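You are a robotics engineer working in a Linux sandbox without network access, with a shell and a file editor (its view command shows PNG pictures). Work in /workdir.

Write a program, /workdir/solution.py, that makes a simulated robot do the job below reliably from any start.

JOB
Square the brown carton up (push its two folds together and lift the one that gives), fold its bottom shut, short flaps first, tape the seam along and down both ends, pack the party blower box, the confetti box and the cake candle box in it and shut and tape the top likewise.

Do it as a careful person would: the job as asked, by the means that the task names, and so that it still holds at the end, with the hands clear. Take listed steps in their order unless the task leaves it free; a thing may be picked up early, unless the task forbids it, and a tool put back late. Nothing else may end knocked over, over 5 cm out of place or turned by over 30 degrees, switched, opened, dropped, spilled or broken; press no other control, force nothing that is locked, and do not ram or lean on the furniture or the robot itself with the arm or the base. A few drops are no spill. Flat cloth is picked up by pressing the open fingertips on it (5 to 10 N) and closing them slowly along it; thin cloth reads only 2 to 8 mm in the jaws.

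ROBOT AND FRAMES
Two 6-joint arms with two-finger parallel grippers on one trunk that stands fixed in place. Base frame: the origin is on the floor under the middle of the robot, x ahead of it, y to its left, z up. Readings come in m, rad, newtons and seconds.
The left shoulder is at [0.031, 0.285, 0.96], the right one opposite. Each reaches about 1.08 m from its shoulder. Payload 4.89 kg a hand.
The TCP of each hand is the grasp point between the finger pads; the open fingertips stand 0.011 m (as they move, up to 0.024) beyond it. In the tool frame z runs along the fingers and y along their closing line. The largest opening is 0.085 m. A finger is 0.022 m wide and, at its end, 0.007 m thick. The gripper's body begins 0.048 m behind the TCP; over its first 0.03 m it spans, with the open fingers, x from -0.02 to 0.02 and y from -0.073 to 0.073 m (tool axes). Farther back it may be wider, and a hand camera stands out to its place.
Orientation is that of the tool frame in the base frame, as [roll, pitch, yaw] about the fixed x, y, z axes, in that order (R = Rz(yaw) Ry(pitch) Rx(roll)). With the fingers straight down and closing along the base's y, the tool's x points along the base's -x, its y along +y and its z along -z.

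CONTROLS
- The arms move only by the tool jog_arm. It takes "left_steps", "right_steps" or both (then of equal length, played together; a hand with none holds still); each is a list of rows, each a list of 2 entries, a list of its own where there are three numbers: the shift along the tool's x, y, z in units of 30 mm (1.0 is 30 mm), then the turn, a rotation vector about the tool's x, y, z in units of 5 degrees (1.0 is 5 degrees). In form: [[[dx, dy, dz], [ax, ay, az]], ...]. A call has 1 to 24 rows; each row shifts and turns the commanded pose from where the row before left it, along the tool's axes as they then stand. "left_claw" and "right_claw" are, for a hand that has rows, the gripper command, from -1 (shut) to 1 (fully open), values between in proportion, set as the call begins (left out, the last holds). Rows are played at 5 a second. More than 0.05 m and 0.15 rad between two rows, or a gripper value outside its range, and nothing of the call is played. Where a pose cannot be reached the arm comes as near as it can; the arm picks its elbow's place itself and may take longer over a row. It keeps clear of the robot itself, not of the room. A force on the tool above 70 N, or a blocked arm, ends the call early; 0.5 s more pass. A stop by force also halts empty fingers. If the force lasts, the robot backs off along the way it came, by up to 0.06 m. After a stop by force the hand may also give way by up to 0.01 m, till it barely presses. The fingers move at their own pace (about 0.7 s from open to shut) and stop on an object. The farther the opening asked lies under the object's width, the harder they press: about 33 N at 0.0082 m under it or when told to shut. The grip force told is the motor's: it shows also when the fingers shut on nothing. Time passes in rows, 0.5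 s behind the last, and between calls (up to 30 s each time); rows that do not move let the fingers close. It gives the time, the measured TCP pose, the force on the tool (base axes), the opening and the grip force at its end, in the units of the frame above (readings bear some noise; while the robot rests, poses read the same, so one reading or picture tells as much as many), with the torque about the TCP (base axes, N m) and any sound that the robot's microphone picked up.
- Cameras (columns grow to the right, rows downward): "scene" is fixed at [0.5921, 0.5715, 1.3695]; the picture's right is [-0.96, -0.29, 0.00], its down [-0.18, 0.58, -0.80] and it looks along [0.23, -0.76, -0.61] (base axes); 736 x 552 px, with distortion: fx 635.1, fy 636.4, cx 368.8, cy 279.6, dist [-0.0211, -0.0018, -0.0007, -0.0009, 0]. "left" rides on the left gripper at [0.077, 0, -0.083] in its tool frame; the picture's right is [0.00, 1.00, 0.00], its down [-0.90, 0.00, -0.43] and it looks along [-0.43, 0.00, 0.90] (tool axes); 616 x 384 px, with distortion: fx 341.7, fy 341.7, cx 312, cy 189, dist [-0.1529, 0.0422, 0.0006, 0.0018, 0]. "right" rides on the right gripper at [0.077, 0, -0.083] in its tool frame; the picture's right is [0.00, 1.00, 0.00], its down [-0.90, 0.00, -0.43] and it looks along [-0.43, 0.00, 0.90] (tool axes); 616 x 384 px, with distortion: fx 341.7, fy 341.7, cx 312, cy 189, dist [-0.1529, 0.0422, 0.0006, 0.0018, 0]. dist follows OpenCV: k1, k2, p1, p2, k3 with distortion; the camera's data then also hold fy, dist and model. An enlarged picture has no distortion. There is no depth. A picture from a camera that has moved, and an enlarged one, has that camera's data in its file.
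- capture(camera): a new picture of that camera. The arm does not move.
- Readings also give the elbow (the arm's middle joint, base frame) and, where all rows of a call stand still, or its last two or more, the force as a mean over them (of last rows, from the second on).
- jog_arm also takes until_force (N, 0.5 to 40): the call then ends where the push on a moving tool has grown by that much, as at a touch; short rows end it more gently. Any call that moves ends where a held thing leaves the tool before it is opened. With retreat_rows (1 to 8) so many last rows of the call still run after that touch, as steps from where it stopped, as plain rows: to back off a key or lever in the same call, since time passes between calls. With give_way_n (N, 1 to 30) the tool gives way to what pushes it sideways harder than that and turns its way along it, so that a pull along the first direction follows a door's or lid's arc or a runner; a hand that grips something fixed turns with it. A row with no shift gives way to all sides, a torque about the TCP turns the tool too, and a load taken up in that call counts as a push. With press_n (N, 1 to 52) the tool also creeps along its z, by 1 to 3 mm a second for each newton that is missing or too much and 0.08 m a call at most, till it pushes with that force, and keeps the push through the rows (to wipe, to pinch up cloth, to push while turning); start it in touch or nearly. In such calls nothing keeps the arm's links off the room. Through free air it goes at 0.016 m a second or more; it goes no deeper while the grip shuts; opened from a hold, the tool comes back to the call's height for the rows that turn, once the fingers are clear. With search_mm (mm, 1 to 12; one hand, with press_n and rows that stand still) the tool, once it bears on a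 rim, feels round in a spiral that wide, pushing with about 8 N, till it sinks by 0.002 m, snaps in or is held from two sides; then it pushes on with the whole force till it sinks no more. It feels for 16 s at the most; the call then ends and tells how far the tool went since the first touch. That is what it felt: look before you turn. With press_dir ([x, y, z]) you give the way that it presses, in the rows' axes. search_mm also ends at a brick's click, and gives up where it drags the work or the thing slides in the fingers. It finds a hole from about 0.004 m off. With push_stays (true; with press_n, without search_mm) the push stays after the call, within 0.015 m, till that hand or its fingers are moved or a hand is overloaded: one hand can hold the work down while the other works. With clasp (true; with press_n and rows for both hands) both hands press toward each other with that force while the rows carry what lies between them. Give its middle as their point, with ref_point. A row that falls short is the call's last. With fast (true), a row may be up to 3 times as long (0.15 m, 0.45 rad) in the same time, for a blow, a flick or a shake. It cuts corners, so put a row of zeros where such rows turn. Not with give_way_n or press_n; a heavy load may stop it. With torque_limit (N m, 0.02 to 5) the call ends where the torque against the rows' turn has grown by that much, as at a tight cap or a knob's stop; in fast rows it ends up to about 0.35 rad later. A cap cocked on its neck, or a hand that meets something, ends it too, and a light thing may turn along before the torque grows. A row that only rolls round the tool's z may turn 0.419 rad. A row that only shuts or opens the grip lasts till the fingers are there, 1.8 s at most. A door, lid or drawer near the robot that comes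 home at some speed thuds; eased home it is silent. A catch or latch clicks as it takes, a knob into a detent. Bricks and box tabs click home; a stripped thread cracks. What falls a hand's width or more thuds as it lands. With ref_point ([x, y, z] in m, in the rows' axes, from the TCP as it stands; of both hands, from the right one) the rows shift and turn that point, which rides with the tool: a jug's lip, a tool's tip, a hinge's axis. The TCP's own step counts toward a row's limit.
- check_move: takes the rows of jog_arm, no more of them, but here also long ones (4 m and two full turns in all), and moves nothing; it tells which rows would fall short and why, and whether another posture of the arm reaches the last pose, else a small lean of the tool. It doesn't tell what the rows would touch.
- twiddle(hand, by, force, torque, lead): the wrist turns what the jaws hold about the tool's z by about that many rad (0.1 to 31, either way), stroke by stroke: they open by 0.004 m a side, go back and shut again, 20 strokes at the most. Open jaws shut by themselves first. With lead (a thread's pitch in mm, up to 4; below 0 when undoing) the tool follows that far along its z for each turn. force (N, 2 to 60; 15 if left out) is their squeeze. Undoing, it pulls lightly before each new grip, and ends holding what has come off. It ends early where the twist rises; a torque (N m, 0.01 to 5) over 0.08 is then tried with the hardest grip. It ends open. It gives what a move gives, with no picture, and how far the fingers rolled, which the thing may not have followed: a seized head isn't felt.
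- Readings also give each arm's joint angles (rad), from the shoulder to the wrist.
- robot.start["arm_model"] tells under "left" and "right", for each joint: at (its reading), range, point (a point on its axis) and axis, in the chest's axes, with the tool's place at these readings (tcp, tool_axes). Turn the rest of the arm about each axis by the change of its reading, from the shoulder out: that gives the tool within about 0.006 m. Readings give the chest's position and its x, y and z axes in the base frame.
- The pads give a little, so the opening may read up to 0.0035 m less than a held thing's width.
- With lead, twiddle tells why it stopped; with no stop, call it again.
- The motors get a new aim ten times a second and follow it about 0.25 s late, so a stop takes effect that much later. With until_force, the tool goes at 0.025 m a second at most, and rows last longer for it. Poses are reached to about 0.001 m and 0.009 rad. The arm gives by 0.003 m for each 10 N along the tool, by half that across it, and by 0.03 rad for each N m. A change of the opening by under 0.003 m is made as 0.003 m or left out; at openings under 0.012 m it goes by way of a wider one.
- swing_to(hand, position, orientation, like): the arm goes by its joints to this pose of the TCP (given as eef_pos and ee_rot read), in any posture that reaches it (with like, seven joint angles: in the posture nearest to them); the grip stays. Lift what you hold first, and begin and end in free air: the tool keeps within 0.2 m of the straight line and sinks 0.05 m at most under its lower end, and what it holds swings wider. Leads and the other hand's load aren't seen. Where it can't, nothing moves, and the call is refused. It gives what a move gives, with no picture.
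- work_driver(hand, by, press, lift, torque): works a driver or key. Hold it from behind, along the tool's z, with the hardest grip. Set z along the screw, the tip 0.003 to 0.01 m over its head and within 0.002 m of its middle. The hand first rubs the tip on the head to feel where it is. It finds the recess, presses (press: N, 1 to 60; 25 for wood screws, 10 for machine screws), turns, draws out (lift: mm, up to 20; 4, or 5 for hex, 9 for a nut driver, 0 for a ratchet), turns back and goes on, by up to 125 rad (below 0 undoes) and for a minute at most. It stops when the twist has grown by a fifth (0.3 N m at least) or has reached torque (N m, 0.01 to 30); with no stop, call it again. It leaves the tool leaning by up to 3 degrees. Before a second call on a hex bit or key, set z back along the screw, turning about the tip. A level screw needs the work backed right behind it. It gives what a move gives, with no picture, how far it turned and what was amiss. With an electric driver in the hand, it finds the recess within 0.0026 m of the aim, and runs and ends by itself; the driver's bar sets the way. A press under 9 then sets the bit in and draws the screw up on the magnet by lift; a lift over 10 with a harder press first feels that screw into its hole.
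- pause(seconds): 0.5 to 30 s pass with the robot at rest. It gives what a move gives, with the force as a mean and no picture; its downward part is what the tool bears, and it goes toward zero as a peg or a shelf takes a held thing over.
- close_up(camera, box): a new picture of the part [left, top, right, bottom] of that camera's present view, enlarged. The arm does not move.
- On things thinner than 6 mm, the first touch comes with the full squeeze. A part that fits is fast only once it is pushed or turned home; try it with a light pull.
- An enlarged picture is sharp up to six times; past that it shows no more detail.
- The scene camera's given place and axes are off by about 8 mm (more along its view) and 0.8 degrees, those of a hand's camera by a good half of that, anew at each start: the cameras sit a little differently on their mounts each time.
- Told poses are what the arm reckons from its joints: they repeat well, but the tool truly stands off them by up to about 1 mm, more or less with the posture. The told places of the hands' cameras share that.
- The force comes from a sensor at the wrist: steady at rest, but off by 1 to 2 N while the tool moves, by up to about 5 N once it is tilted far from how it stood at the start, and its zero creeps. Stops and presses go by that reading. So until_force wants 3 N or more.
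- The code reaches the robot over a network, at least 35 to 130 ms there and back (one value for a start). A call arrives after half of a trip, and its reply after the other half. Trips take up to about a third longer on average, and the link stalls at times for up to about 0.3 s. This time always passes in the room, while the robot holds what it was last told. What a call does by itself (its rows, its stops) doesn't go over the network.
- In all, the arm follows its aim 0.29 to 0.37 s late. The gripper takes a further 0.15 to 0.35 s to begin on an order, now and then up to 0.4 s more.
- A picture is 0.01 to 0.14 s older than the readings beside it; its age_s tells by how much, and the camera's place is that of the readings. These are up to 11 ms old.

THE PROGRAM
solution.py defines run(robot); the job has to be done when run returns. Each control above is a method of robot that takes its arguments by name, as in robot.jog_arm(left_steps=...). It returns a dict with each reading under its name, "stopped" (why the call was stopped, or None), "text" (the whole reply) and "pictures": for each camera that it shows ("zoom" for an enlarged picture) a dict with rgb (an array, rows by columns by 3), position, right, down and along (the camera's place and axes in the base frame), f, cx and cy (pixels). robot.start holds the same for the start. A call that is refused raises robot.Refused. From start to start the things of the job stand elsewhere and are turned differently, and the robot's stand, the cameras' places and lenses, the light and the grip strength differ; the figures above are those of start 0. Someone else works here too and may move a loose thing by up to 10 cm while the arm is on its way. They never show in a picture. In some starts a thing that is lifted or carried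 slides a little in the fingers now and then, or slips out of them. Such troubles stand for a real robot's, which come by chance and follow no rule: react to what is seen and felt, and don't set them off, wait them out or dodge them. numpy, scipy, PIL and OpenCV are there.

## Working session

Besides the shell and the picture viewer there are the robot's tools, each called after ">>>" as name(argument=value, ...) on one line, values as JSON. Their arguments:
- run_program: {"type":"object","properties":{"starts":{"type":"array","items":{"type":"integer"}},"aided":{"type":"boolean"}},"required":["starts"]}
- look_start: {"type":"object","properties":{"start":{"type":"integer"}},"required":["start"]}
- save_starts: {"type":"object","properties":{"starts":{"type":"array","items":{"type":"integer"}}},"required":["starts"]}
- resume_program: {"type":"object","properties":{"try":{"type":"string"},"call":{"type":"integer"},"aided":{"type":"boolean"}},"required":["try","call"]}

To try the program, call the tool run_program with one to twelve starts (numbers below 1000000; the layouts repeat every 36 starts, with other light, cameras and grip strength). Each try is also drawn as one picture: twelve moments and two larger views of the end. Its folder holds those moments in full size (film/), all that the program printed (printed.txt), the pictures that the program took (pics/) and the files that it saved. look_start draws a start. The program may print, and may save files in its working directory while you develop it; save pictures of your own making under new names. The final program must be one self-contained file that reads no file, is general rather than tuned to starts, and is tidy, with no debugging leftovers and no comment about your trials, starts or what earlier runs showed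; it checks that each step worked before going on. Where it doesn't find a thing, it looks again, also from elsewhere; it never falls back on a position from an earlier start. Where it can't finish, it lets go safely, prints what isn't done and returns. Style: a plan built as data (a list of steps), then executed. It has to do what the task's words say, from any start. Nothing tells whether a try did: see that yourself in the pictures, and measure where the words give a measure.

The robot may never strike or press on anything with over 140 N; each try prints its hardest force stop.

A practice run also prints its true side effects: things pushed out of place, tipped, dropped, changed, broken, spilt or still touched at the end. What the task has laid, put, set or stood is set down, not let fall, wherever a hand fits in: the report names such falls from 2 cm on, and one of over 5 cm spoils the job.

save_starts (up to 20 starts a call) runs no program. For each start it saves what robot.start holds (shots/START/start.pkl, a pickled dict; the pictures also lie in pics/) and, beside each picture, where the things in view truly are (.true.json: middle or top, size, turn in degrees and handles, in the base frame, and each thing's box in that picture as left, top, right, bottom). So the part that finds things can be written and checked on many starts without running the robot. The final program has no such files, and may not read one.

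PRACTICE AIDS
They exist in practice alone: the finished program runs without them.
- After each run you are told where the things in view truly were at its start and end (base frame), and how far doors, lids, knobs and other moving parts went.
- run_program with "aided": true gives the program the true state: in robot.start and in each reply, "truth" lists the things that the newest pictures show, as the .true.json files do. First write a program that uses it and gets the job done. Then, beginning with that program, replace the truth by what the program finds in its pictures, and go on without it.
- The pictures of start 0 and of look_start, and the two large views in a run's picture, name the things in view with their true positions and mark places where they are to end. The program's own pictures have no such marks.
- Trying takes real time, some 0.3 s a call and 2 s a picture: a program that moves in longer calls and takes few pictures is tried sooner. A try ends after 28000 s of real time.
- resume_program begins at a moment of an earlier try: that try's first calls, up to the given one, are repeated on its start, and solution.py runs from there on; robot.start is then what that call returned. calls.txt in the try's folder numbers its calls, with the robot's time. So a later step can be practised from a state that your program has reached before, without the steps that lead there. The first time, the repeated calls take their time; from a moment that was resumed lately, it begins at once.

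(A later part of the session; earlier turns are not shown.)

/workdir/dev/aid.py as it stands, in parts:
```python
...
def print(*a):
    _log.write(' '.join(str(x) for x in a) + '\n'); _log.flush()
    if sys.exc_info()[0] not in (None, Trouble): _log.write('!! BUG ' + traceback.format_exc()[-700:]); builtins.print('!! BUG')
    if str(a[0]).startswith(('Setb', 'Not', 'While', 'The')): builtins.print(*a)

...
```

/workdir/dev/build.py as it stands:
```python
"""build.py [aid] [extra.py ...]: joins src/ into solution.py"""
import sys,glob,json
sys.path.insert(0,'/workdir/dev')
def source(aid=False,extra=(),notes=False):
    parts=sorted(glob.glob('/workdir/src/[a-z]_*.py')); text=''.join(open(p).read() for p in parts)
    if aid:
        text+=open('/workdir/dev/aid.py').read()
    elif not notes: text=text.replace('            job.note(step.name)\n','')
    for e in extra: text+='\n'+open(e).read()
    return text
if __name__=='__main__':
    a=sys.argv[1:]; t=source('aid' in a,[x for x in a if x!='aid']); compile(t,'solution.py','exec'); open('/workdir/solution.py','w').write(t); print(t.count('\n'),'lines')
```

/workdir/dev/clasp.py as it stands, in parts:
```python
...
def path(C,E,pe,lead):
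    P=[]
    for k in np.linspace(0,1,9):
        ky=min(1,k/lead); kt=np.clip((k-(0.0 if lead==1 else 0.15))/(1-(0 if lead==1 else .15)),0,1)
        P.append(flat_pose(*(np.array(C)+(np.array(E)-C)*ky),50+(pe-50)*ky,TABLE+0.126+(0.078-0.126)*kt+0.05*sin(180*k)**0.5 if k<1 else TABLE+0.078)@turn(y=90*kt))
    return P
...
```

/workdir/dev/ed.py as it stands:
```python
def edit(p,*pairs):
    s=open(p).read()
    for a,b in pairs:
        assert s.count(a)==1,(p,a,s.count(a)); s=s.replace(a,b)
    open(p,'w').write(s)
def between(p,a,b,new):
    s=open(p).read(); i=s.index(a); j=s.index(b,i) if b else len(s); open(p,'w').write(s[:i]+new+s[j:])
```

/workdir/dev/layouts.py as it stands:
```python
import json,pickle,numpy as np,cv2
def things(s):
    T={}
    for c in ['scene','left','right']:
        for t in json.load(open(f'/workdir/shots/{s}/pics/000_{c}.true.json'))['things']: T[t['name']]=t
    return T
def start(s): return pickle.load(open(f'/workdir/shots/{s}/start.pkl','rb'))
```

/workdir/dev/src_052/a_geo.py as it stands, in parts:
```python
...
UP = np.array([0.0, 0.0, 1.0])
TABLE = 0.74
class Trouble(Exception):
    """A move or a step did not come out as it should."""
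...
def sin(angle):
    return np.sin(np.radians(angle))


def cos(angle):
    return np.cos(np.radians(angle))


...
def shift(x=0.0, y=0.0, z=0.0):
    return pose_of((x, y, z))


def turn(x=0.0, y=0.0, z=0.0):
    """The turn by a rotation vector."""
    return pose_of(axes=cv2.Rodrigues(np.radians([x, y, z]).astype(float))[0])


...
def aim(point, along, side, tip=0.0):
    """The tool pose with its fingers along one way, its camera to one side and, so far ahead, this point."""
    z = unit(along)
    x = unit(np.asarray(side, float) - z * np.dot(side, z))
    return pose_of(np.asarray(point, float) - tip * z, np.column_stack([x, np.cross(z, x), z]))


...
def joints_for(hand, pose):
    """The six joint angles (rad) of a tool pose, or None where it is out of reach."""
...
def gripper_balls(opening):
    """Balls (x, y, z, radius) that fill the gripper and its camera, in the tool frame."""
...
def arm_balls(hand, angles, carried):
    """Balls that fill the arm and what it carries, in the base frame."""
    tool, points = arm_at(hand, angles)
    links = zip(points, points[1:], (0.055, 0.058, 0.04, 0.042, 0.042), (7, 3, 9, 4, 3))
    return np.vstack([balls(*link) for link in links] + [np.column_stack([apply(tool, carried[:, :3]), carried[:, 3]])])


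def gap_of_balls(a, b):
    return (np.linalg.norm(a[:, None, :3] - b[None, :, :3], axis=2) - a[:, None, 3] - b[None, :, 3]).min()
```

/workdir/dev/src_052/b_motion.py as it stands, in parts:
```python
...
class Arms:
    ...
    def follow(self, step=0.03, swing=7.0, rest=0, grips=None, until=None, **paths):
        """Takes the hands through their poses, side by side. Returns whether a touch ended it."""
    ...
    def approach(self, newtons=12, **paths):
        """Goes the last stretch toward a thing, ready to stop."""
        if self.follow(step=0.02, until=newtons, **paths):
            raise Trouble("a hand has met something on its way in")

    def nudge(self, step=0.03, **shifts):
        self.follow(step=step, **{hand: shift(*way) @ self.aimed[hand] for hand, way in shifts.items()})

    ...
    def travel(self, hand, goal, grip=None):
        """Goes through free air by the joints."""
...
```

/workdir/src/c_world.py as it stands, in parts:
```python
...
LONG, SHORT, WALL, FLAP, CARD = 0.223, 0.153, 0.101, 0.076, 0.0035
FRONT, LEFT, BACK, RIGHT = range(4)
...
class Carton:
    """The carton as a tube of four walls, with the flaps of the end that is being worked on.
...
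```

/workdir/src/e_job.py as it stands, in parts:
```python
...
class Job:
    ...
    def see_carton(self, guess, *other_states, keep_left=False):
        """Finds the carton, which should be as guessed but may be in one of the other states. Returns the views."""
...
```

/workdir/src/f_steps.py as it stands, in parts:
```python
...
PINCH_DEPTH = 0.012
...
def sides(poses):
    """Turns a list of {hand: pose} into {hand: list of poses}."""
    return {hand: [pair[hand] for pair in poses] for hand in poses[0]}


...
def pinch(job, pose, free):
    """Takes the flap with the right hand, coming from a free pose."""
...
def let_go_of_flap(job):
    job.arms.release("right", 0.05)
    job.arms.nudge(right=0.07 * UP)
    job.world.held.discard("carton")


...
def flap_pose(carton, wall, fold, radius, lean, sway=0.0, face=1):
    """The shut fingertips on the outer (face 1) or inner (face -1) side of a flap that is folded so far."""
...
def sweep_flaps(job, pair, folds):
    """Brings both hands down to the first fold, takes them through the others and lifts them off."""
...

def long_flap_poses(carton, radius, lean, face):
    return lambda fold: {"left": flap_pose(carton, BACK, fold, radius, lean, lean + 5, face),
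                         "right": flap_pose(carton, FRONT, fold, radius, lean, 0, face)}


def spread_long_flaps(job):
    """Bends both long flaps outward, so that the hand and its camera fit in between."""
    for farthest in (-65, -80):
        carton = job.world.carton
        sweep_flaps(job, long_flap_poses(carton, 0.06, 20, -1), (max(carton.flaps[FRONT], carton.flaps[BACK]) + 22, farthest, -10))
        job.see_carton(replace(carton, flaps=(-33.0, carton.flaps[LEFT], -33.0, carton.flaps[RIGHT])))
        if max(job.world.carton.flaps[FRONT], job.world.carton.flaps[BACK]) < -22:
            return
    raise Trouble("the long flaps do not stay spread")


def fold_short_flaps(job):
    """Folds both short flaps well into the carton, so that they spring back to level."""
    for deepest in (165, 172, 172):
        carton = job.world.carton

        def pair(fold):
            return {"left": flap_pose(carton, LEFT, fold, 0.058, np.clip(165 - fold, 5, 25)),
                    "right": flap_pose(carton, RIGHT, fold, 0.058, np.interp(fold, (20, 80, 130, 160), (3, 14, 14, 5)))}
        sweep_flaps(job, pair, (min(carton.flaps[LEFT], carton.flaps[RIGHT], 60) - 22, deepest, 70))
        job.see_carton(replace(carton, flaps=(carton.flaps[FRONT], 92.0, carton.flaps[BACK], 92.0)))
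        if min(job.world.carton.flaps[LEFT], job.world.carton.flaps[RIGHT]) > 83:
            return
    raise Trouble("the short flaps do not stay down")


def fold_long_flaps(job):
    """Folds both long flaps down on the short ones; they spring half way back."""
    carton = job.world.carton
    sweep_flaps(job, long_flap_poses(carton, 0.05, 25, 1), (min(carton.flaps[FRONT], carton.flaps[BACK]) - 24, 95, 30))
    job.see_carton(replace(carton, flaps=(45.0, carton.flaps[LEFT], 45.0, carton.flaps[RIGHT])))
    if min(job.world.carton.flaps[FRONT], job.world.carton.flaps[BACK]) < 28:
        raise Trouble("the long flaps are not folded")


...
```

```bash
cd /workdir && for d in runs/057_* runs/059_* runs/060_*; do [ -f $d/log.txt ] || continue; echo -n "${d##*_}: "; awk '/^# /{p=0} /^# fold the/{p=1; printf "%s-%s ", substr($4,1,1), substr($5,1,1)} /^  carton/{if(p){ match($0,/f-?[0-9]+ -?[0-9]+ -?[0-9]+ -?[0-9]+/); a=substr($0,RSTART,RLENGTH); match($0,/moved \[[^]]*\]/); printf "%s %s | ", a, substr($0,RSTART+6,RLENGTH-6)}}' $d/log.txt; echo; done | cut -c1-200; cat src/a_geo.py | sed -n 1,204p | grep -n "def \|^[A-Z_]* =" 
```

```text
start1022: b-s f-3 93 1 98 [-2.  4.] | b-l f49 93 40 93 [-11.  -0.] | t-s f-39 92 -57 92 [0. 1.] | t-l f51 92 40 92 [-7.  0.] | 
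start1024: b-s f-3 93 1 96 [-2.  5.] | b-l f50 93 41 96 [-12.  -0.] | t-s f-31 92 -20 92 [1. 2.] | t-l f47 92 40 93 [-10.  -0.] | 
start1025: b-s f-3 96 2 100 [-2.  4.] | b-l f45 96 40 99 [-16.  -1.] | 
start1026: b-s f-3 84 1 93 [-2.  5.] | b-l f45 90 40 96 [-12.  -1.] | t-s f-34 92 -57 92 [-0.  1.] | t-l f47 92 41 87 [-5. -0.] | 
start1027: b-s f-2 87 1 92 [-1.  3.] | b-l f55 90 44 93 [5. 0.] | t-s f-27 92 -26 92 [0. 2.] | t-l f49 92 42 87 [-3. -0.] | 
start1028: b-s f-1 87 2 94 [-1.  5.] | b-l f49 93 43 93 [-2.  0.] | t-s f-39 92 -58 92 [-0.  1.] | t-l f50 92 41 87 [-6. -0.] | 
start1029: b-s f-3 92 1 96 [-3.  5.] | b-l f49 93 40 96 [-11.  -1.] | t-s f-30 92 -27 92 [0. 5.] | t-l f49 93 36 87 [-20.  -1.] | 
start1030: b-s f-2 92 1 92 [-1.  5.] | b-l f42 87 41 99 [-10.  -1.] | t-s f-31 92 -27 92 [0. 2.] | t-l f47 90 40 87 [-3.  0.] | 
start1033: b-s f-1 87 0 92 [-2.  6.] | b-l f49 93 40 96 [-13.  -1.] | t-s f-30 96 -23 92 [0. 2.] | t-l f48 96 40 87 [-5. -1.] | 
start1034: b-s f-2 90 2 96 [-2.  5.] | b-l f77 90 44 96 [-2. -0.] | t-s f-37 92 -54 92 [-0.  1.] | t-l f49 92 40 84 [-7. -0.] | 
start1035: b-s f-3 90 1 92 [-2.  5.] | b-l f49 90 41 92 [-12.  -1.] | t-s f-39 92 -55 92 [-0.  3.] | t-l f56 93 41 87 [-6.  0.] | 
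start1036: b-s f-2 90 1 93 [-1.  4.] | b-l f51 93 41 96 [-13.  -1.] | t-s f-30 92 -27 92 [0. 3.] | t-l f53 90 40 87 [-6. -0.] | 
start1012: b-s f-3 90 2 93 [-3.  5.] | b-l f74 90 43 93 [-3.  0.] | t-s f-39 92 -57 92 [0. 1.] | t-l f48 92 41 92 [-5.  0.] | 
start1015: b-s f-1 92 0 93 [-1.  5.] | b-l f48 90 43 93 [-4.  0.] | t-s f-28 92 -28 92 [-0.  4.] | t-l f44 90 41 84 [-4. -1.] | 
start1017: b-s f-2 92 1 93 [-2.  3.] | b-l f50 93 42 93 [-13.   0.] | t-s f-29 92 -23 92 [-0.  2.] | t-l f49 92 39 92 [-13.  -1.] | 
start1021: b-s f-4 93 2 93 [-2.  2.] | b-l f74 93 40 96 [-12.  -1.] | t-s f-34 92 -19 92 [2. 1.] | t-l f49 86 36 84 [-18.  -1.] | 
start1032: b-s f-3 84 1 93 [-2.  3.] | b-l f49 90 41 93 [-8. -1.] | 
start1037: b-s f-1 87 1 93 [-1.  6.] | b-l f46 93 41 93 [-9. -0.] | t-s f-31 92 -27 92 [-0.  4.] | t-l f48 90 40 84 [-6. -0.] | 
start1038: b-s f-3 90 2 96 [-3.  5.] | b-l f71 90 43 96 [0. 0.] | t-s f-39 92 -57 92 [-0.  1.] | t-l f48 87 41 87 [-4.  0.] | 
start1039: b-s f-2 96 1 96 [-0. -1.] | b-l f45 93 42 96 [-11.  -0.] | t-s f-31 92 -26 92 [-0.  3.] | t-l f49 86 34 92 [-30.  -1.] | 
start1040: b-s f-2 84 1 95 [-1.  4.] | b-l f52 90 43 96 [-3. -0.] | t-s f-39 92 -57 92 [1. 0.] | t-l f51 86 40 87 [-3.  0.] | 
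start1041: b-s f-3 96 2 99 [-2.  5.] | b-l f70 96 45 99 [ 1. -0.] | t-s f-29 90 -22 90 [0. 4.] | t-l f49 85 36 93 [-21.  -0.] | 
start1042: b-s f-3 93 2 96 [-2.  2.] | b-l f74 93 42 96 [-8. -0.] | t-s f-30 92 -26 92 [0. 1.] | t-l f46 93 40 87 [-4. -0.] | 
start1061: b-s f-3 84 2 93 [-3.  5.] | b-l f68 90 43 96 [ 1. -0.] | t-s f-31 92 -25 92 [-0.  2.] | t-l f47 92 41 87 [-6. -0.] | 
start1043: b-s f-3 90 1 93 [-3.  6.] | b-l f49 93 39 96 [-14.  -1.] | t-s f-32 92 -23 92 [0. 0.] | t-l f50 85 41 90 [-2.  0.] | 
start1044: b-s f-3 84 1 93 [-3.  5.] | b-l f49 93 40 93 [-8. -1.] | 
start1046: b-s f-3 93 1 97 [-2.  5.] | b-l f49 93 39 96 [-11.   0.] | 
start1049: b-s f-3 96 2 96 [-2.  6.] | b-l f75 96 41 96 [-12.  -0.] | 
start1052: b-s f-2 84 1 93 [-1.  4.] | b-l f49 90 41 99 [-11.  -2.] | 
start1055: b-s f-3 92 1 96 [-2.  4.] | b-l f49 96 41 99 [-13.  -1.] | t-s f-33 92 -63 92 [2. 1.] | t-l f53 93 42 90 [-7. -0.] | 
start1058: b-s f-1 90 1 96 [-0.  6.] | b-l f51 90 44 96 [8. 0.] | 
start1063: b-s f-2 87 2 93 [-2.  3.] | b-l f68 87 43 96 [5. 0.] | t-s f-31 90 -23 90 [-0.  0.] | t-l f48 90 39 93 [-6.  0.] | 
start1068: b-s f-3 93 1 96 [-2.  6.] | b-l f49 93 40 99 [-12.  -0.] | 
start1071: b-s f-2 84 -0 94 [-2.  5.] | b-l f49 87 42 93 [-10.   0.] | 
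17:HANDS = ("left", "right")
18:UP = np.array([0.0, 0.0, 1.0])
19:TABLE = 0.74
28:def sin(angle):
32:def cos(angle):
36:def unit(vector):
41:def wrap(angle, period=360.0):
45:def pose_of(point=(0, 0, 0), axes=np.eye(3)):
51:def shift(x=0.0, y=0.0, z=0.0):
55:def turn(x=0.0, y=0.0, z=0.0):
60:def flat_pose(x, y, heading, z=TABLE):
64:def heading_of(pose):
68:def place_of(pose):
72:def inverse(pose):
76:def apply(pose, points):
80:def aim(point, along, side, tip=0.0):
87:def turn_between(a, b):
91:def apart(a, b):
96:def blend(a, b, share):
101:RING = np.array([(a, b, 0) for a, b in product(np.linspace(-1, 1, 13), repeat=2) if max(abs(a), abs(b)) == 1])
104:def distance_to(block, points):
110:def footprint(block):
115:def gap_between(a, b):
121:SHOULDER = np.array([0.06, -0.42, 0.96])
123:JOINT_LOW = np.array([-2.9, -1.6, 0.22, -1.1, 0.25, -3.02])
124:JOINT_HIGH = np.array([2.9, 1.9, 2.8, 4.7, 2.89, 3.02])
125:MIRROR = {"left": np.diag([1.0, -1.0, 1.0, 1.0]), "right": np.eye(4)}
128:def other_than(hand):
132:def fingertip(opening):
137:def joints_for(hand, pose):
160:def arm_at(hand, angles):
176:def reaches(hand, poses):
182:def balls(start, end, radius, count):
186:def gripper_balls(opening):
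196:def arm_balls(hand, angles, carried):
203:def gap_of_balls(a, b):
```

```bash
cd /workdir && cat dev/dry2.py dev/resume.py dev/ed.py; sed -n '/^def aim/,/^def /p;/^def fingertip/,/^def /p;/^def gripper_balls/,/^def /p' src/a_geo.py
```

```text
"""dry2.py [starts]: runs the plan on a kinematic stand-in and reports clearances per step"""
import sys,json,pickle,os,time
sys.path.insert(0,'/workdir/dev')
from build import source
from layouts import things,start
exec(compile(source(notes=True),'solution','exec'))
A=open('/workdir/dev/aid.py').read(); exec(A[A.index('def show'):A.index('RESUME = None')])
EDGE=json.load(open('/workdir/dev/edges.json'))
MORE=json.load(open('/workdir/dev/more.json')) if os.path.exists('/workdir/dev/more.json') else {}
class Fake:
    class Refused(Exception): pass
    def __init__(s,S):
        st=start(S); s.cmd={h:pose_of(st[h+'_eef_pos'],Rotation.from_euler('xyz',st[h+'_ee_rot']).as_matrix()) for h in HANDS}
        s.q={h:joints_for(h,s.cmd[h]) for h in HANDS}; s.w=dict(left=.085,right=.085); s.t=0; s.calls=0; s.pics=0; s.worst={}; s.tag=''; s.start=s.read()
    def read(s):
        d=dict(time=s.t,stopped=None,text='')
        for h in HANDS:
            q=s.q[h]; d.update({h+'_eef_pos':s.cmd[h][:3,3],h+'_ee_rot':Rotation.from_matrix(s.cmd[h][:3,:3]).as_euler('xyz'),h+'_wrist_force':[0,0,0],h+'_grip_width':s.w[h],h+'_joint angles':[q[0],q[1],0,*q[2:]]})
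        return d
    def note(s,k,v):
        w=s.worst.setdefault(s.tag,{}); w[k]=min(w.get(k,9),v)
    def check(s,moved):
        X={}; W=s.job.world
        for h in HANDS:
            if h in moved:
                q=joints_for(h,s.cmd[h]); H=h[0]
                if q is None: s.note(H+'ik',-1); s.worst[s.tag][H+'ik@']=-s.calls; continue
                s.note(H+'jump',0.6-np.abs(q-s.q[h]).max()); s.q[h]=q; s.note(H+'elb',q[2])
        for h in HANDS:
            C=np.vstack([gripper_balls(s.w[h]),s.job.arms.load[h]]); X[h]=B=arm_balls(h,s.q[h],C); H=h[0]
            if h not in moved: continue
            n=len(B)-len(s.job.arms.load[h]); fingers=np.zeros(len(B),bool); fingers[n-9:n-6]=fingers[n-3:]=True
            O=W.obstacles(); D=lambda b,m=slice(None):(distance_to(b,B[m,:3])-B[m,3]).min()
            s.note(H+'tab',D(O[0],~fingers)); s.note(H+'far',D(O[1])); s.note(H+'stand',D(O[2],slice(7,None)))
            s.note(H+'own',gap_of_balls(B[:17],B[26:]))
            for b in W.left_things(): s.note(H+'things',D(b,~fingers if 'pack' in s.tag else slice(None)))
            for b in W.right_things(): s.note(H+'gun',D(b,~fingers if 'tape' in s.tag else slice(None)))
        s.note('arms',gap_of_balls(X['left'],X['right']))
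    def jog_arm(s,**k):
        rows={h:k[h+'_steps'] for h in HANDS if k.get(h+'_steps')}; s.calls+=1
        for h in rows:
            if k.get(h+'_claw') is not None: s.w[h]=0.0425*(k[h+'_claw']+1)
            if k.get(h+'_claw')==-1 and not np.abs(rows[h]).max()>1e-6: s.w[h]=0.023 if 'tape' in s.tag else 0.0035
            if 0.04<s.w[h]<0.049 and k.get(h+'_claw') is not None and 'pack' in s.tag: s.w[h]+=0.002
        N=len(next(iter(rows.values())))
        for i in range(N):
            for h in rows:
                d,r=rows[h][i]; assert np.linalg.norm(d)*.03<=.05 and np.radians(np.linalg.norm(r)*5)<=.15
                s.cmd[h]=s.cmd[h]@shift(*np.array(d)*.03)@turn(*np.array(r)*5)
            s.t+=.2
            if i%2==0 or i==N-1: s.check(rows)
        s.t+=.7
        return s.read()
    def check_move(s,**k): s.checks=getattr(s,'checks',0)+1; return dict(text='')
    def capture(s,camera): s.pics+=1; return dict(pictures={camera:{}})
    LIM=dict(ik=0,jump=-0.5,elb=0.35,tab=0.008,stand=0.03,own=0.01,arms=0.025)
    def report(s):
        return ['%s: %s'%(t,', '.join(b)) for t,w in s.worst.items() for _ in [w.pop('arms') if 'tape' in t and w['arms']>0 else 0] for b in [['%s %.3f'%(k,v) for k,v in w.items() if v<s.LIM.get(k if k=='arms' else k[1:],0.006)]] if b]
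def dry_push(s,newtons,within,give=0.0004,zero=None,**ways):
    s.follow(**{h:shift(*w*within*0.5)@s.aimed[h] for h,w in ways.items()})
Arms.push=dry_push
def layout(S):
    T=things(S); T.update(MORE.get(str(S),{})); return T
class V:
    def remounted(s,e): return s
def box_slide(*a): return 0
def tape_gaps(*a): return []
class Job(Job):
    def __init__(s,robot): super().__init__(robot); robot.job=s
    def note(s,text): s.robot.tag=text
    def view(s,hand): s.robot.pics+=1; return V()
    def find_things(s,left,right):
        w=s.world; T=layout(s.robot.S); b=T['party blower box']
        if w.carton: return
        c=T.get('brown carton',dict(centre=[.85,-.2],yaw=-90)); f=flat_pose(*c['centre'][:2],c['yaw']+90)@shift(y=-SHORT/2)
        w.carton=Carton(f[0,3],f[1,3],heading_of(f)); w.edge=EDGE[str(s.robot.S)]
        w.gun=true_gun(T.get('red tape gun',dict(centre=[w.edge+.21,f[1,3]-.33],yaw=0)))
        w.board=true_pose(T.get('order board',dict(centre=[*b['centre'][:2],.745],yaw=b['yaw']+2))); w.boxes={n:true_pose(T[n]) for n in BOXES}; w.left_end=corners_of(Block(w.board,np.array(BOARD)/2))[:,1].max()-0.005
    def note_carton(s,views,states,starts=()): s.world.other_states=[]; return True
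    def see_gun(s): s.look("right", apply(s.world.gun, (-0.185, 0.04, 0)), 180, 76, 0.38)
    def see_box(s,hand,name): s.view(hand)
    def gauge_gun(s): s.view('right')
    def grip_on_gun(s,m): s.view('right'); return GUN_GRIP
_rake=rake
def rake(job,name):
    pull=rake_way(job.world,name)[2]; _rake(job,name); job.world.boxes[name]=shift(*pull)@job.world.boxes[name]
def one(S):
    r=Fake(S); r.S=S; t=time.time(); out=[]
    globals()['print']=lambda *a:'is packed' in a[0] or out.append(' '.join(map(str,a))[:110])
    run(r); c=r.job.world.carton
    return '%2d t=%.0f chk %d calls %d pics %d cpu %.0f C(%.2f %.2f) '%(S,r.t,getattr(r,'checks',0),r.calls,r.pics,time.time()-t,c.x,c.y)+' | '.join(r.report()+out)
if __name__=='__main__':
    from multiprocessing import Pool
    for a in sys.argv[1:]:
        if '=' in a: exec(a)
    import builtins
    with Pool(2) as P:
        for l in P.imap(one,[int(a) for a in sys.argv[1:] if '=' not in a] or range(36)): builtins.print(l,flush=True)
"""resume.py RUN START CALL [extra]: builds a solution.py that goes on from that checkpoint"""
import sys,glob,pickle,base64
sys.path.insert(0,'/workdir/dev')
from build import source
d='/workdir/runs/%03d_start%s'%(int(sys.argv[1]),sys.argv[2]); raw=open(d+'/state%03d.pkl'%int(sys.argv[3]),'rb').read(); st=pickle.loads(raw)
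t=source(True,sys.argv[4:])+'\nRESUME=%r\n'%dict(calls=st['calls'],step=st['step'],state=base64.b64encode(raw).decode())
compile(t,'s','exec'); open('/workdir/solution.py','w').write(t); print(d.split('/')[-1],st['calls'],st['step'])
def edit(p,*pairs):
    s=open(p).read()
    for a,b in pairs:
        assert s.count(a)==1,(p,a,s.count(a)); s=s.replace(a,b)
    open(p,'w').write(s)
def between(p,a,b,new):
    s=open(p).read(); i=s.index(a); j=s.index(b,i) if b else len(s); open(p,'w').write(s[:i]+new+s[j:])
def aim(point, along, side, tip=0.0):
    """The tool pose with its fingers along one way, its camera to one side and, so far ahead, this point."""
    z = unit(along)
    x = unit(np.asarray(side, float) - z * np.dot(side, z))
    return pose_of(np.asarray(point, float) - tip * z, np.column_stack([x, np.cross(z, x), z]))


def turn_between(a, b):
def fingertip(opening):
    """How far the fingertips stand beyond the TCP."""
    return 0.024 - 0.013 * (opening / 0.085) ** 2


def joints_for(hand, pose):
def gripper_balls(opening):
    """Balls (x, y, z, radius) that fill the gripper and its camera, in the tool frame."""
    tip, knuckle = fingertip(opening), 0.042 + 0.013 * min(1, opening / 0.05)
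    parts = [balls((0, 0, -0.26), (0, 0, -0.11), 0.04, 6), balls((-0.04, 0, -0.11), (0.085, 0, -0.098), 0.018, 6)]
    for way in (1, -1):
        parts.append(balls((0, way * 0.02, -0.08), (0, way * knuckle, -0.062), 0.019, 3))
        parts.append(balls((0, way * (opening / 2 + 0.012), tip - 0.045), (0, way * (opening / 2 + 0.004), tip - 0.009), 0.009, 3))
    return np.vstack(parts)


def arm_balls(hand, angles, carried):
```

```bash
cd /workdir && cp -r src dev/src_060 && python3 - <<'E'
import sys; sys.path.insert(0,'dev')
from ed import *
between('src/f_steps.py','def long_flap_poses','def fold_short_flaps','''def spread_long_flaps(job):
    """Bends both long flaps outward, so that the hand and its camera fit in between. The front one is held, or the light carton would slide."""
    arms = job.arms
    for farthest in (-68, -80):
        carton = job.world.carton

        def pair(front, back):
            held = carton.frame @ shift(-SHORT / 2, 0, carton.rim) @ turn(y=front) @ aim((0, 0, FLAP - PINCH_DEPTH), -UP, (0, SIDE, 0))
            return {"left": flap_pose(carton, BACK, back, 0.06, 20, 25, face=-1), "right": held}
        front, back = carton.flaps[FRONT], carton.flaps[BACK]
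        pinch(job, pair(front, back)["right"], pair(front, back)["right"] @ shift(z=-0.06))
        arms.travel("left", pair(front, back + 22)["left"] @ shift(z=-0.045), grip=0)
        arms.approach(left=pair(front, back + 22)["left"])
        stages = [(front, back - 5), *np.linspace((front, back - 5), (farthest, farthest), 10)[1:], *np.linspace((farthest, farthest), (-32, -32), 6)[1:]]
        arms.follow(step=0.015, swing=5, **sides([pair(*folds) for folds in stages]))
        arms.follow(left=[pair(-32, -10)["left"], pair(-32, -10)["left"] @ shift(z=-0.05)])
        let_go_of_flap(job)
        job.see_carton(replace(carton, flaps=(-33.0, carton.flaps[LEFT], -33.0, carton.flaps[RIGHT])))
        if max(job.world.carton.flaps[FRONT], job.world.carton.flaps[BACK]) < -20:
            return
    raise Trouble("the long flaps do not stay spread")


''')
edit('src/f_steps.py',
('''    sweep_flaps(job, long_flap_poses(carton, 0.05, 25, 1), (min(carton.flaps[FRONT], carton.flaps[BACK]) - 24, 95, 30))
''','''
    def pair(fold):
        return {"left": flap_pose(carton, BACK, fold, 0.05, 25, 30), "right": flap_pose(carton, FRONT, fold, 0.05, 25)}
    sweep_flaps(job, pair, (min(carton.flaps[FRONT], carton.flaps[BACK]) - 24, 95, 30))
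'''),
('''    job.arms.nudge(right=0.07 * UP)
    job.world.held.discard("carton")''','''    job.arms.follow(right=job.arms.aimed["right"] @ shift(z=-0.07))
    job.world.held.discard("carton")'''))
E
cat > /tmp/t.py <<'E'
import sys; sys.path.insert(0,'/workdir/dev')
from build import source
exec(compile(source(),'s','exec'))
np.set_printoptions(precision=2,suppress=True)
for x,y in ((0.7,-0.2),(0.78,-0.2),(0.78,-0.27),(0.7,-0.3)):
  c=Carton(x,y,50.,90.,(0.,)*4,False,True)
  for side in (1,-1):
    print(x,y,side)
    for f in (0,-35,-68,-80):
        held = c.frame @ shift(-SHORT / 2, 0, c.rim) @ turn(y=f) @ aim((0, 0, FLAP - PINCH_DEPTH), -UP, (0, side, 0))
        q=joints_for('right',held); ql=joints_for('left',flap_pose(c, BACK, f+22*(f==0), 0.06, 20, 25, face=-1))
        if q is None: print('  none'); continue
        B=arm_balls('right',q,gripper_balls(0.004))
        print('  ',f,q,'low %.3f'%((B[:,2]-B[:,3]).min()-TABLE),'arms %.3f'%gap_of_balls(B,arm_balls('left',ql,gripper_balls(0))),'own %.3f'%gap_of_balls(B[:17],B[26:]), 'zdir',held[:3,2])
E
python3 /tmp/t.py
```

```text
0.7 -0.2 1
   0 [0.05 0.39 1.72 2.11 1.57 0.74] low 0.145 arms 0.068 own 0.150 zdir [ 0.  0. -1.]
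   -35 [-0.23  0.28  2.18  2.77  1.03  0.56] low 0.132 arms 0.186 own 0.120 zdir [ 0.37  0.44 -0.82]
   -68 [-0.47  0.65  2.38  3.54  0.45  0.56] low 0.093 arms 0.233 own 0.077 zdir [ 0.6   0.71 -0.37]
   -80 [-0.51  0.92  2.29  4.02  0.25  0.83] low 0.043 arms 0.243 own 0.052 zdir [ 0.63  0.75 -0.17]
0.7 -0.2 -1
   0 [ 0.05  0.39  1.72  2.11  1.57 -2.4 ] low 0.145 arms 0.068 own 0.150 zdir [ 0.  0. -1.]
   -35 [-0.23  0.28  2.18  2.77  1.03 -2.59] low 0.132 arms 0.186 own 0.120 zdir [ 0.37  0.44 -0.82]
   -68 [-0.47  0.65  2.38  3.54  0.45 -2.58] low 0.093 arms 0.233 own 0.077 zdir [ 0.6   0.71 -0.37]
   -80 [-0.51  0.92  2.29  4.02  0.25 -2.32] low 0.043 arms 0.243 own 0.052 zdir [ 0.63  0.75 -0.17]
0.78 -0.2 1
   0 [0.04 0.56 1.47 2.02 1.57 0.74] low 0.145 arms 0.068 own 0.152 zdir [ 0.  0. -1.]
   -35 [-0.19  0.43  1.95  2.7   1.04  0.59] low 0.132 arms 0.186 own 0.122 zdir [ 0.37  0.44 -0.82]
   -68 [-0.39  0.73  2.13  3.5   0.49  0.7 ] low 0.093 arms 0.233 own 0.078 zdir [ 0.6   0.71 -0.37]
   -80 [-0.43  0.97  2.03  3.98  0.32  1.01] low 0.032 arms 0.243 own 0.054 zdir [ 0.63  0.75 -0.17]
0.78 -0.2 -1
   0 [ 0.04  0.56  1.47  2.02  1.57 -2.4 ] low 0.145 arms 0.068 own 0.152 zdir [ 0.  0. -1.]
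   -35 [-0.19  0.43  1.95  2.7   1.04 -2.55] low 0.132 arms 0.186 own 0.122 zdir [ 0.37  0.44 -0.82]
   -68 [-0.39  0.73  2.13  3.5   0.49 -2.44] low 0.093 arms 0.233 own 0.078 zdir [ 0.6   0.71 -0.37]
   -80 [-0.43  0.97  2.03  3.98  0.32 -2.13] low 0.032 arms 0.243 own 0.054 zdir [ 0.63  0.75 -0.17]
0.78 -0.27 1
   0 [-0.06  0.53  1.51  2.04  1.57  0.63] low 0.145 arms 0.068 own 0.152 zdir [ 0.  0. -1.]
   -35 [-0.32  0.41  1.95  2.62  1.01  0.45] low 0.132 arms 0.186 own 0.126 zdir [ 0.37  0.44 -0.82]
   -68 [-0.52  0.68  2.13  3.22  0.42  0.45] low 0.093 arms 0.233 own 0.095 zdir [ 0.6   0.71 -0.37]
  none
0.78 -0.27 -1
   0 [-0.06  0.53  1.51  2.04  1.57 -2.51] low 0.145 arms 0.068 own 0.152 zdir [ 0.  0. -1.]
   -35 [-0.32  0.41  1.95  2.62  1.01 -2.69] low 0.132 arms 0.186 own 0.126 zdir [ 0.37  0.44 -0.82]
   -68 [-0.52  0.68  2.13  3.22  0.42 -2.7 ] low 0.093 arms 0.233 own 0.095 zdir [ 0.6   0.71 -0.37]
  none
0.7 -0.3 1
   0 [-0.12  0.35  1.78  2.13  1.57  0.57] low 0.145 arms 0.068 own 0.149 zdir [ 0.  0. -1.]
   -35 [-0.43  0.25  2.16  2.6   0.98  0.32] low 0.132 arms 0.186 own 0.127 zdir [ 0.37  0.44 -0.82]
   -68 [-0.68  0.51  2.35  2.92  0.38  0.06] low 0.093 arms 0.233 own 0.111 zdir [ 0.6   0.71 -0.37]
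  none
0.7 -0.3 -1
   0 [-0.12  0.35  1.78  2.13  1.57 -2.57] low 0.145 arms 0.068 own 0.149 zdir [ 0.  0. -1.]
   -35 [-0.43  0.25  2.16  2.6   0.98 -2.82] low 0.132 arms 0.186 own 0.127 zdir [ 0.37  0.44 -0.82]
  none
  none
```

```bash
cd /workdir && cat > /tmp/t.py <<'E'
import sys; sys.path.insert(0,'/workdir/dev')
from build import source
exec(compile(source(),'s','exec'))
np.set_printoptions(precision=2,suppress=True)
for x,y in ((0.7,-0.2),(0.78,-0.2),(0.7,-0.32)):
  c=Carton(x,y,50.,90.,(0.,)*4,False,True)
  for s,side in ((20,1),(30,1),(30,-1)):
    print(x,y,s,side)
    for f in (0,-68,-80):
        held = c.frame @ shift(-SHORT / 2, 0, c.rim) @ turn(y=f) @ aim((0, 0, FLAP - PINCH_DEPTH), (0,-sin(s),-cos(s)), (0, side, 0))
        q=joints_for('right',held); ql=joints_for('left',flap_pose(c, BACK, f+22*(f==0), 0.06, 20, 25, face=-1))
        if q is None: print('  none'); continue
        B=arm_balls('right',q,gripper_balls(0.004))
        print('  ',f,q,'low %.3f'%((B[:,2]-B[:,3]).min()-TABLE),'arms %.3f'%gap_of_balls(B,arm_balls('left',ql,gripper_balls(0))),'own %.3f'%gap_of_balls(B[:17],B[26:]), 'zdir',held[:3,2])
E
python3 /tmp/t.py
```

```text
0.7 -0.2 20 1
   0 [0.15 0.36 1.88 2.48 1.83 0.82] low 0.145 arms 0.068 own 0.140 zdir [ 0.26 -0.22 -0.94]
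   -68 [-0.37  0.79  2.41  4.25  0.78  1.04] low 0.085 arms 0.234 own 0.046 zdir [ 0.82  0.45 -0.35]
   -80 [-0.42  1.02  2.31  4.63  0.65  1.29] low 0.017 arms 0.244 own 0.040 zdir [ 0.86  0.49 -0.16]
0.7 -0.2 30 1
   0 [0.2  0.38 1.95 2.68 1.97 0.83] low 0.147 arms 0.067 own 0.134 zdir [ 0.38 -0.32 -0.87]
   -68 [-0.27  0.84  2.42  4.43  1.02  1.16] low 0.073 arms 0.235 own 0.045 zdir [ 0.9   0.29 -0.32]
  none
0.7 -0.2 30 -1
   0 [ 0.2   0.38  1.95  2.68  1.97 -2.31] low 0.147 arms 0.067 own 0.134 zdir [ 0.38 -0.32 -0.87]
   -68 [-0.27  0.84  2.42  4.43  1.02 -1.98] low 0.073 arms 0.235 own 0.045 zdir [ 0.9   0.29 -0.32]
  none
0.78 -0.2 20 1
   0 [0.13 0.51 1.65 2.4  1.83 0.8 ] low 0.145 arms 0.068 own 0.143 zdir [ 0.26 -0.22 -0.94]
   -68 [-0.3   0.81  2.18  4.07  0.84  1.09] low 0.084 arms 0.234 own 0.052 zdir [ 0.82  0.45 -0.35]
   -80 [-0.33  1.    2.09  4.42  0.73  1.33] low 0.016 arms 0.244 own 0.042 zdir [ 0.86  0.49 -0.16]
0.78 -0.2 30 1
   0 [0.18 0.52 1.73 2.6  1.96 0.8 ] low 0.147 arms 0.067 own 0.137 zdir [ 0.38 -0.32 -0.87]
   -68 [-0.22  0.84  2.19  4.23  1.07  1.18] low 0.072 arms 0.235 own 0.050 zdir [ 0.9   0.29 -0.32]
   -80 [-0.26  1.01  2.12  4.52  0.98  1.38] low 0.012 arms 0.245 own 0.044 zdir [ 0.93  0.33 -0.15]
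0.78 -0.2 30 -1
   0 [ 0.18  0.52  1.73  2.6   1.96 -2.34] low 0.147 arms 0.067 own 0.137 zdir [ 0.38 -0.32 -0.87]
   -68 [-0.22  0.84  2.19  4.23  1.07 -1.96] low 0.072 arms 0.235 own 0.050 zdir [ 0.9   0.29 -0.32]
   -80 [-0.26  1.01  2.12  4.52  0.98 -1.76] low 0.012 arms 0.245 own 0.044 zdir [ 0.93  0.33 -0.15]
0.7 -0.32 20 1
   0 [-0.08  0.31  1.98  2.58  1.77  0.59] low 0.145 arms 0.068 own 0.135 zdir [ 0.26 -0.22 -0.94]
   -68 [-0.68  0.74  2.43  3.96  0.53  0.73] low 0.091 arms 0.234 own 0.055 zdir [ 0.82  0.45 -0.35]
   -80 [-0.73  0.99  2.31  4.39  0.36  1.06] low 0.024 arms 0.244 own 0.040 zdir [ 0.86  0.49 -0.16]
0.7 -0.32 30 1
   0 [-0.03  0.32  2.06  2.81  1.89  0.6 ] low 0.147 arms 0.067 own 0.126 zdir [ 0.38 -0.32 -0.87]
   -68 [-0.62  0.82  2.44  4.3   0.7   0.96] low 0.078 arms 0.235 own 0.044 zdir [ 0.9   0.29 -0.32]
   -80 [-0.67  1.03  2.33  4.65  0.57  1.25] low 0.014 arms 0.245 own 0.039 zdir [ 0.93  0.33 -0.15]
0.7 -0.32 30 -1
   0 [-0.03  0.32  2.06  2.81  1.89 -2.54] low 0.147 arms 0.067 own 0.126 zdir [ 0.38 -0.32 -0.87]
   -68 [-0.62  0.82  2.44  4.3   0.7  -2.19] low 0.078 arms 0.235 own 0.044 zdir [ 0.9   0.29 -0.32]
   -80 [-0.67  1.03  2.33  4.65  0.57 -1.9 ] low 0.014 arms 0.245 own 0.039 zdir [ 0.93  0.33 -0.15]
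```

```bash
cd /workdir && export OMP_NUM_THREADS=1 OPENBLAS_NUM_THREADS=1 && python3 - <<'E'
import sys; sys.path.insert(0,'dev')
from ed import *
between('src/f_steps.py','def spread_long_flaps','def fold_short_flaps','''def spread_long_flaps(job):
    """Bends both long flaps outward, so that the hand and its camera fit in between. Holding the front one keeps the light carton in place."""
    arms = job.arms
    for farthest in ((-66, -70), (-72, -82)):
        carton = job.world.carton

        def pair(front, back):
            held = aim((0, 0, FLAP - PINCH_DEPTH), (0, -sin(12), -cos(12)), (0, 1, 0))
            return {"left": flap_pose(carton, BACK, back, 0.06, 20, 25, face=-1),
                    "right": carton.frame @ shift(-SHORT / 2, 0, carton.rim) @ turn(y=front) @ held}
        front, back = carton.flaps[FRONT], carton.flaps[BACK]
        first = pair(front, back + 22)
        pinch(job, first["right"], first["right"] @ shift(z=-0.06))
        arms.travel("left", first["left"] @ shift(z=-0.045), grip=0)
        arms.approach(left=first["left"])
        for start, end in (((front, back - 5), farthest), (farthest, (-32, -32))):
            arms.follow(step=0.015, swing=5, rest=1, **sides([pair(*folds) for folds in np.linspace(start, end, 9)]))
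        arms.follow(left=arms.aimed["left"] @ shift(z=-0.06))
        let_go_of_flap(job)
        job.see_carton(replace(carton, flaps=(-33.0, carton.flaps[LEFT], -33.0, carton.flaps[RIGHT])))
        if max(job.world.carton.flaps[FRONT], job.world.carton.flaps[BACK]) < -20:
            return
    raise Trouble("the long flaps do not stay spread")


''')
E
python3 dev/dry2.py 2>&1 | cut -c1-260
```

```text
 0 t=775 chk 8 calls 267 pics 68 cpu 4 C(0.72 -0.20) 
 1 t=840 chk 6 calls 297 pics 72 cpu 6 C(0.70 -0.20) 
 2 t=814 chk 8 calls 283 pics 70 cpu 5 C(0.72 -0.20) 
 3 t=843 chk 8 calls 297 pics 72 cpu 5 C(0.70 -0.20) 
 4 t=838 chk 6 calls 297 pics 72 cpu 6 C(0.70 -0.20) 
 5 t=893 chk 6 calls 317 pics 74 cpu 6 C(0.78 -0.20) 
 6 t=773 chk 10 calls 266 pics 68 cpu 4 C(0.70 -0.20) pack the party blower box: relb 0.346
 7 t=771 chk 10 calls 266 pics 68 cpu 4 C(0.70 -0.25) stand it up, bottom on top: rstand 0.026
 8 t=861 chk 8 calls 302 pics 72 cpu 5 C(0.78 -0.23) check the top's tape: relb 0.280
 9 t=776 chk 8 calls 266 pics 68 cpu 4 C(0.70 -0.25) 
10 t=799 chk 8 calls 272 pics 68 cpu 5 C(0.70 -0.20) 
11 t=799 chk 8 calls 272 pics 68 cpu 5 C(0.70 -0.20) 
12 t=832 chk 6 calls 297 pics 72 cpu 5 C(0.70 -0.20) 
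13 t=844 chk 6 calls 298 pics 72 cpu 7 C(0.70 -0.20) 
14 t=770 chk 8 calls 266 pics 68 cpu 4 C(0.70 -0.20) 
15 t=951 chk 6 calls 333 pics 81 cpu 7 C(0.78 -0.20) pack the party blower box: relb 0.328
16 t=803 chk 6 calls 281 pics 70 cpu 5 C(0.70 -0.20) 
17 t=881 chk 6 calls 312 pics 74 cpu 8 C(0.70 -0.20) 
18 t=782 chk 8 calls 270 pics 68 cpu 4 C(0.72 -0.20) 
19 t=843 chk 6 calls 298 pics 72 cpu 7 C(0.70 -0.20) 
20 t=771 chk 8 calls 268 pics 68 cpu 4 C(0.70 -0.20) 
21 t=778 chk 8 calls 267 pics 68 cpu 4 C(0.70 -0.20) 
22 t=809 chk 8 calls 282 pics 70 cpu 5 C(0.72 -0.20) pack the cake candle box: relb 0.310
23 t=850 chk 8 calls 297 pics 72 cpu 6 C(0.72 -0.20) 
24 t=854 chk 8 calls 297 pics 72 cpu 5 C(0.70 -0.20) 
25 t=771 chk 9 calls 266 pics 68 cpu 4 C(0.70 -0.22) 
26 t=807 chk 8 calls 283 pics 70 cpu 5 C(0.70 -0.20) 
27 t=832 chk 6 calls 286 pics 70 cpu 5 C(0.70 -0.20) 
28 t=808 chk 8 calls 281 pics 70 cpu 5 C(0.70 -0.20) 
29 t=845 chk 8 calls 291 pics 75 cpu 5 C(0.78 -0.20) pack the confetti box: relb 0.260
30 t=853 chk 6 calls 301 pics 72 cpu 5 C(0.72 -0.20) 
31 t=773 chk 9 calls 266 pics 68 cpu 4 C(0.70 -0.23) 
32 t=778 chk 9 calls 266 pics 68 cpu 4 C(0.70 -0.23) 
33 t=873 chk 6 calls 311 pics 74 cpu 8 C(0.72 -0.20) pack the party blower box: relb 0.340 | pack the cake candle box: relb 0.243
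34 t=835 chk 6 calls 298 pics 72 cpu 5 C(0.72 -0.20) square the carton up: rgun 0.000
35 t=776 chk 9 calls 268 pics 68 cpu 5 C(0.70 -0.24) stand it up, bottom on top: rstand 0.028
```

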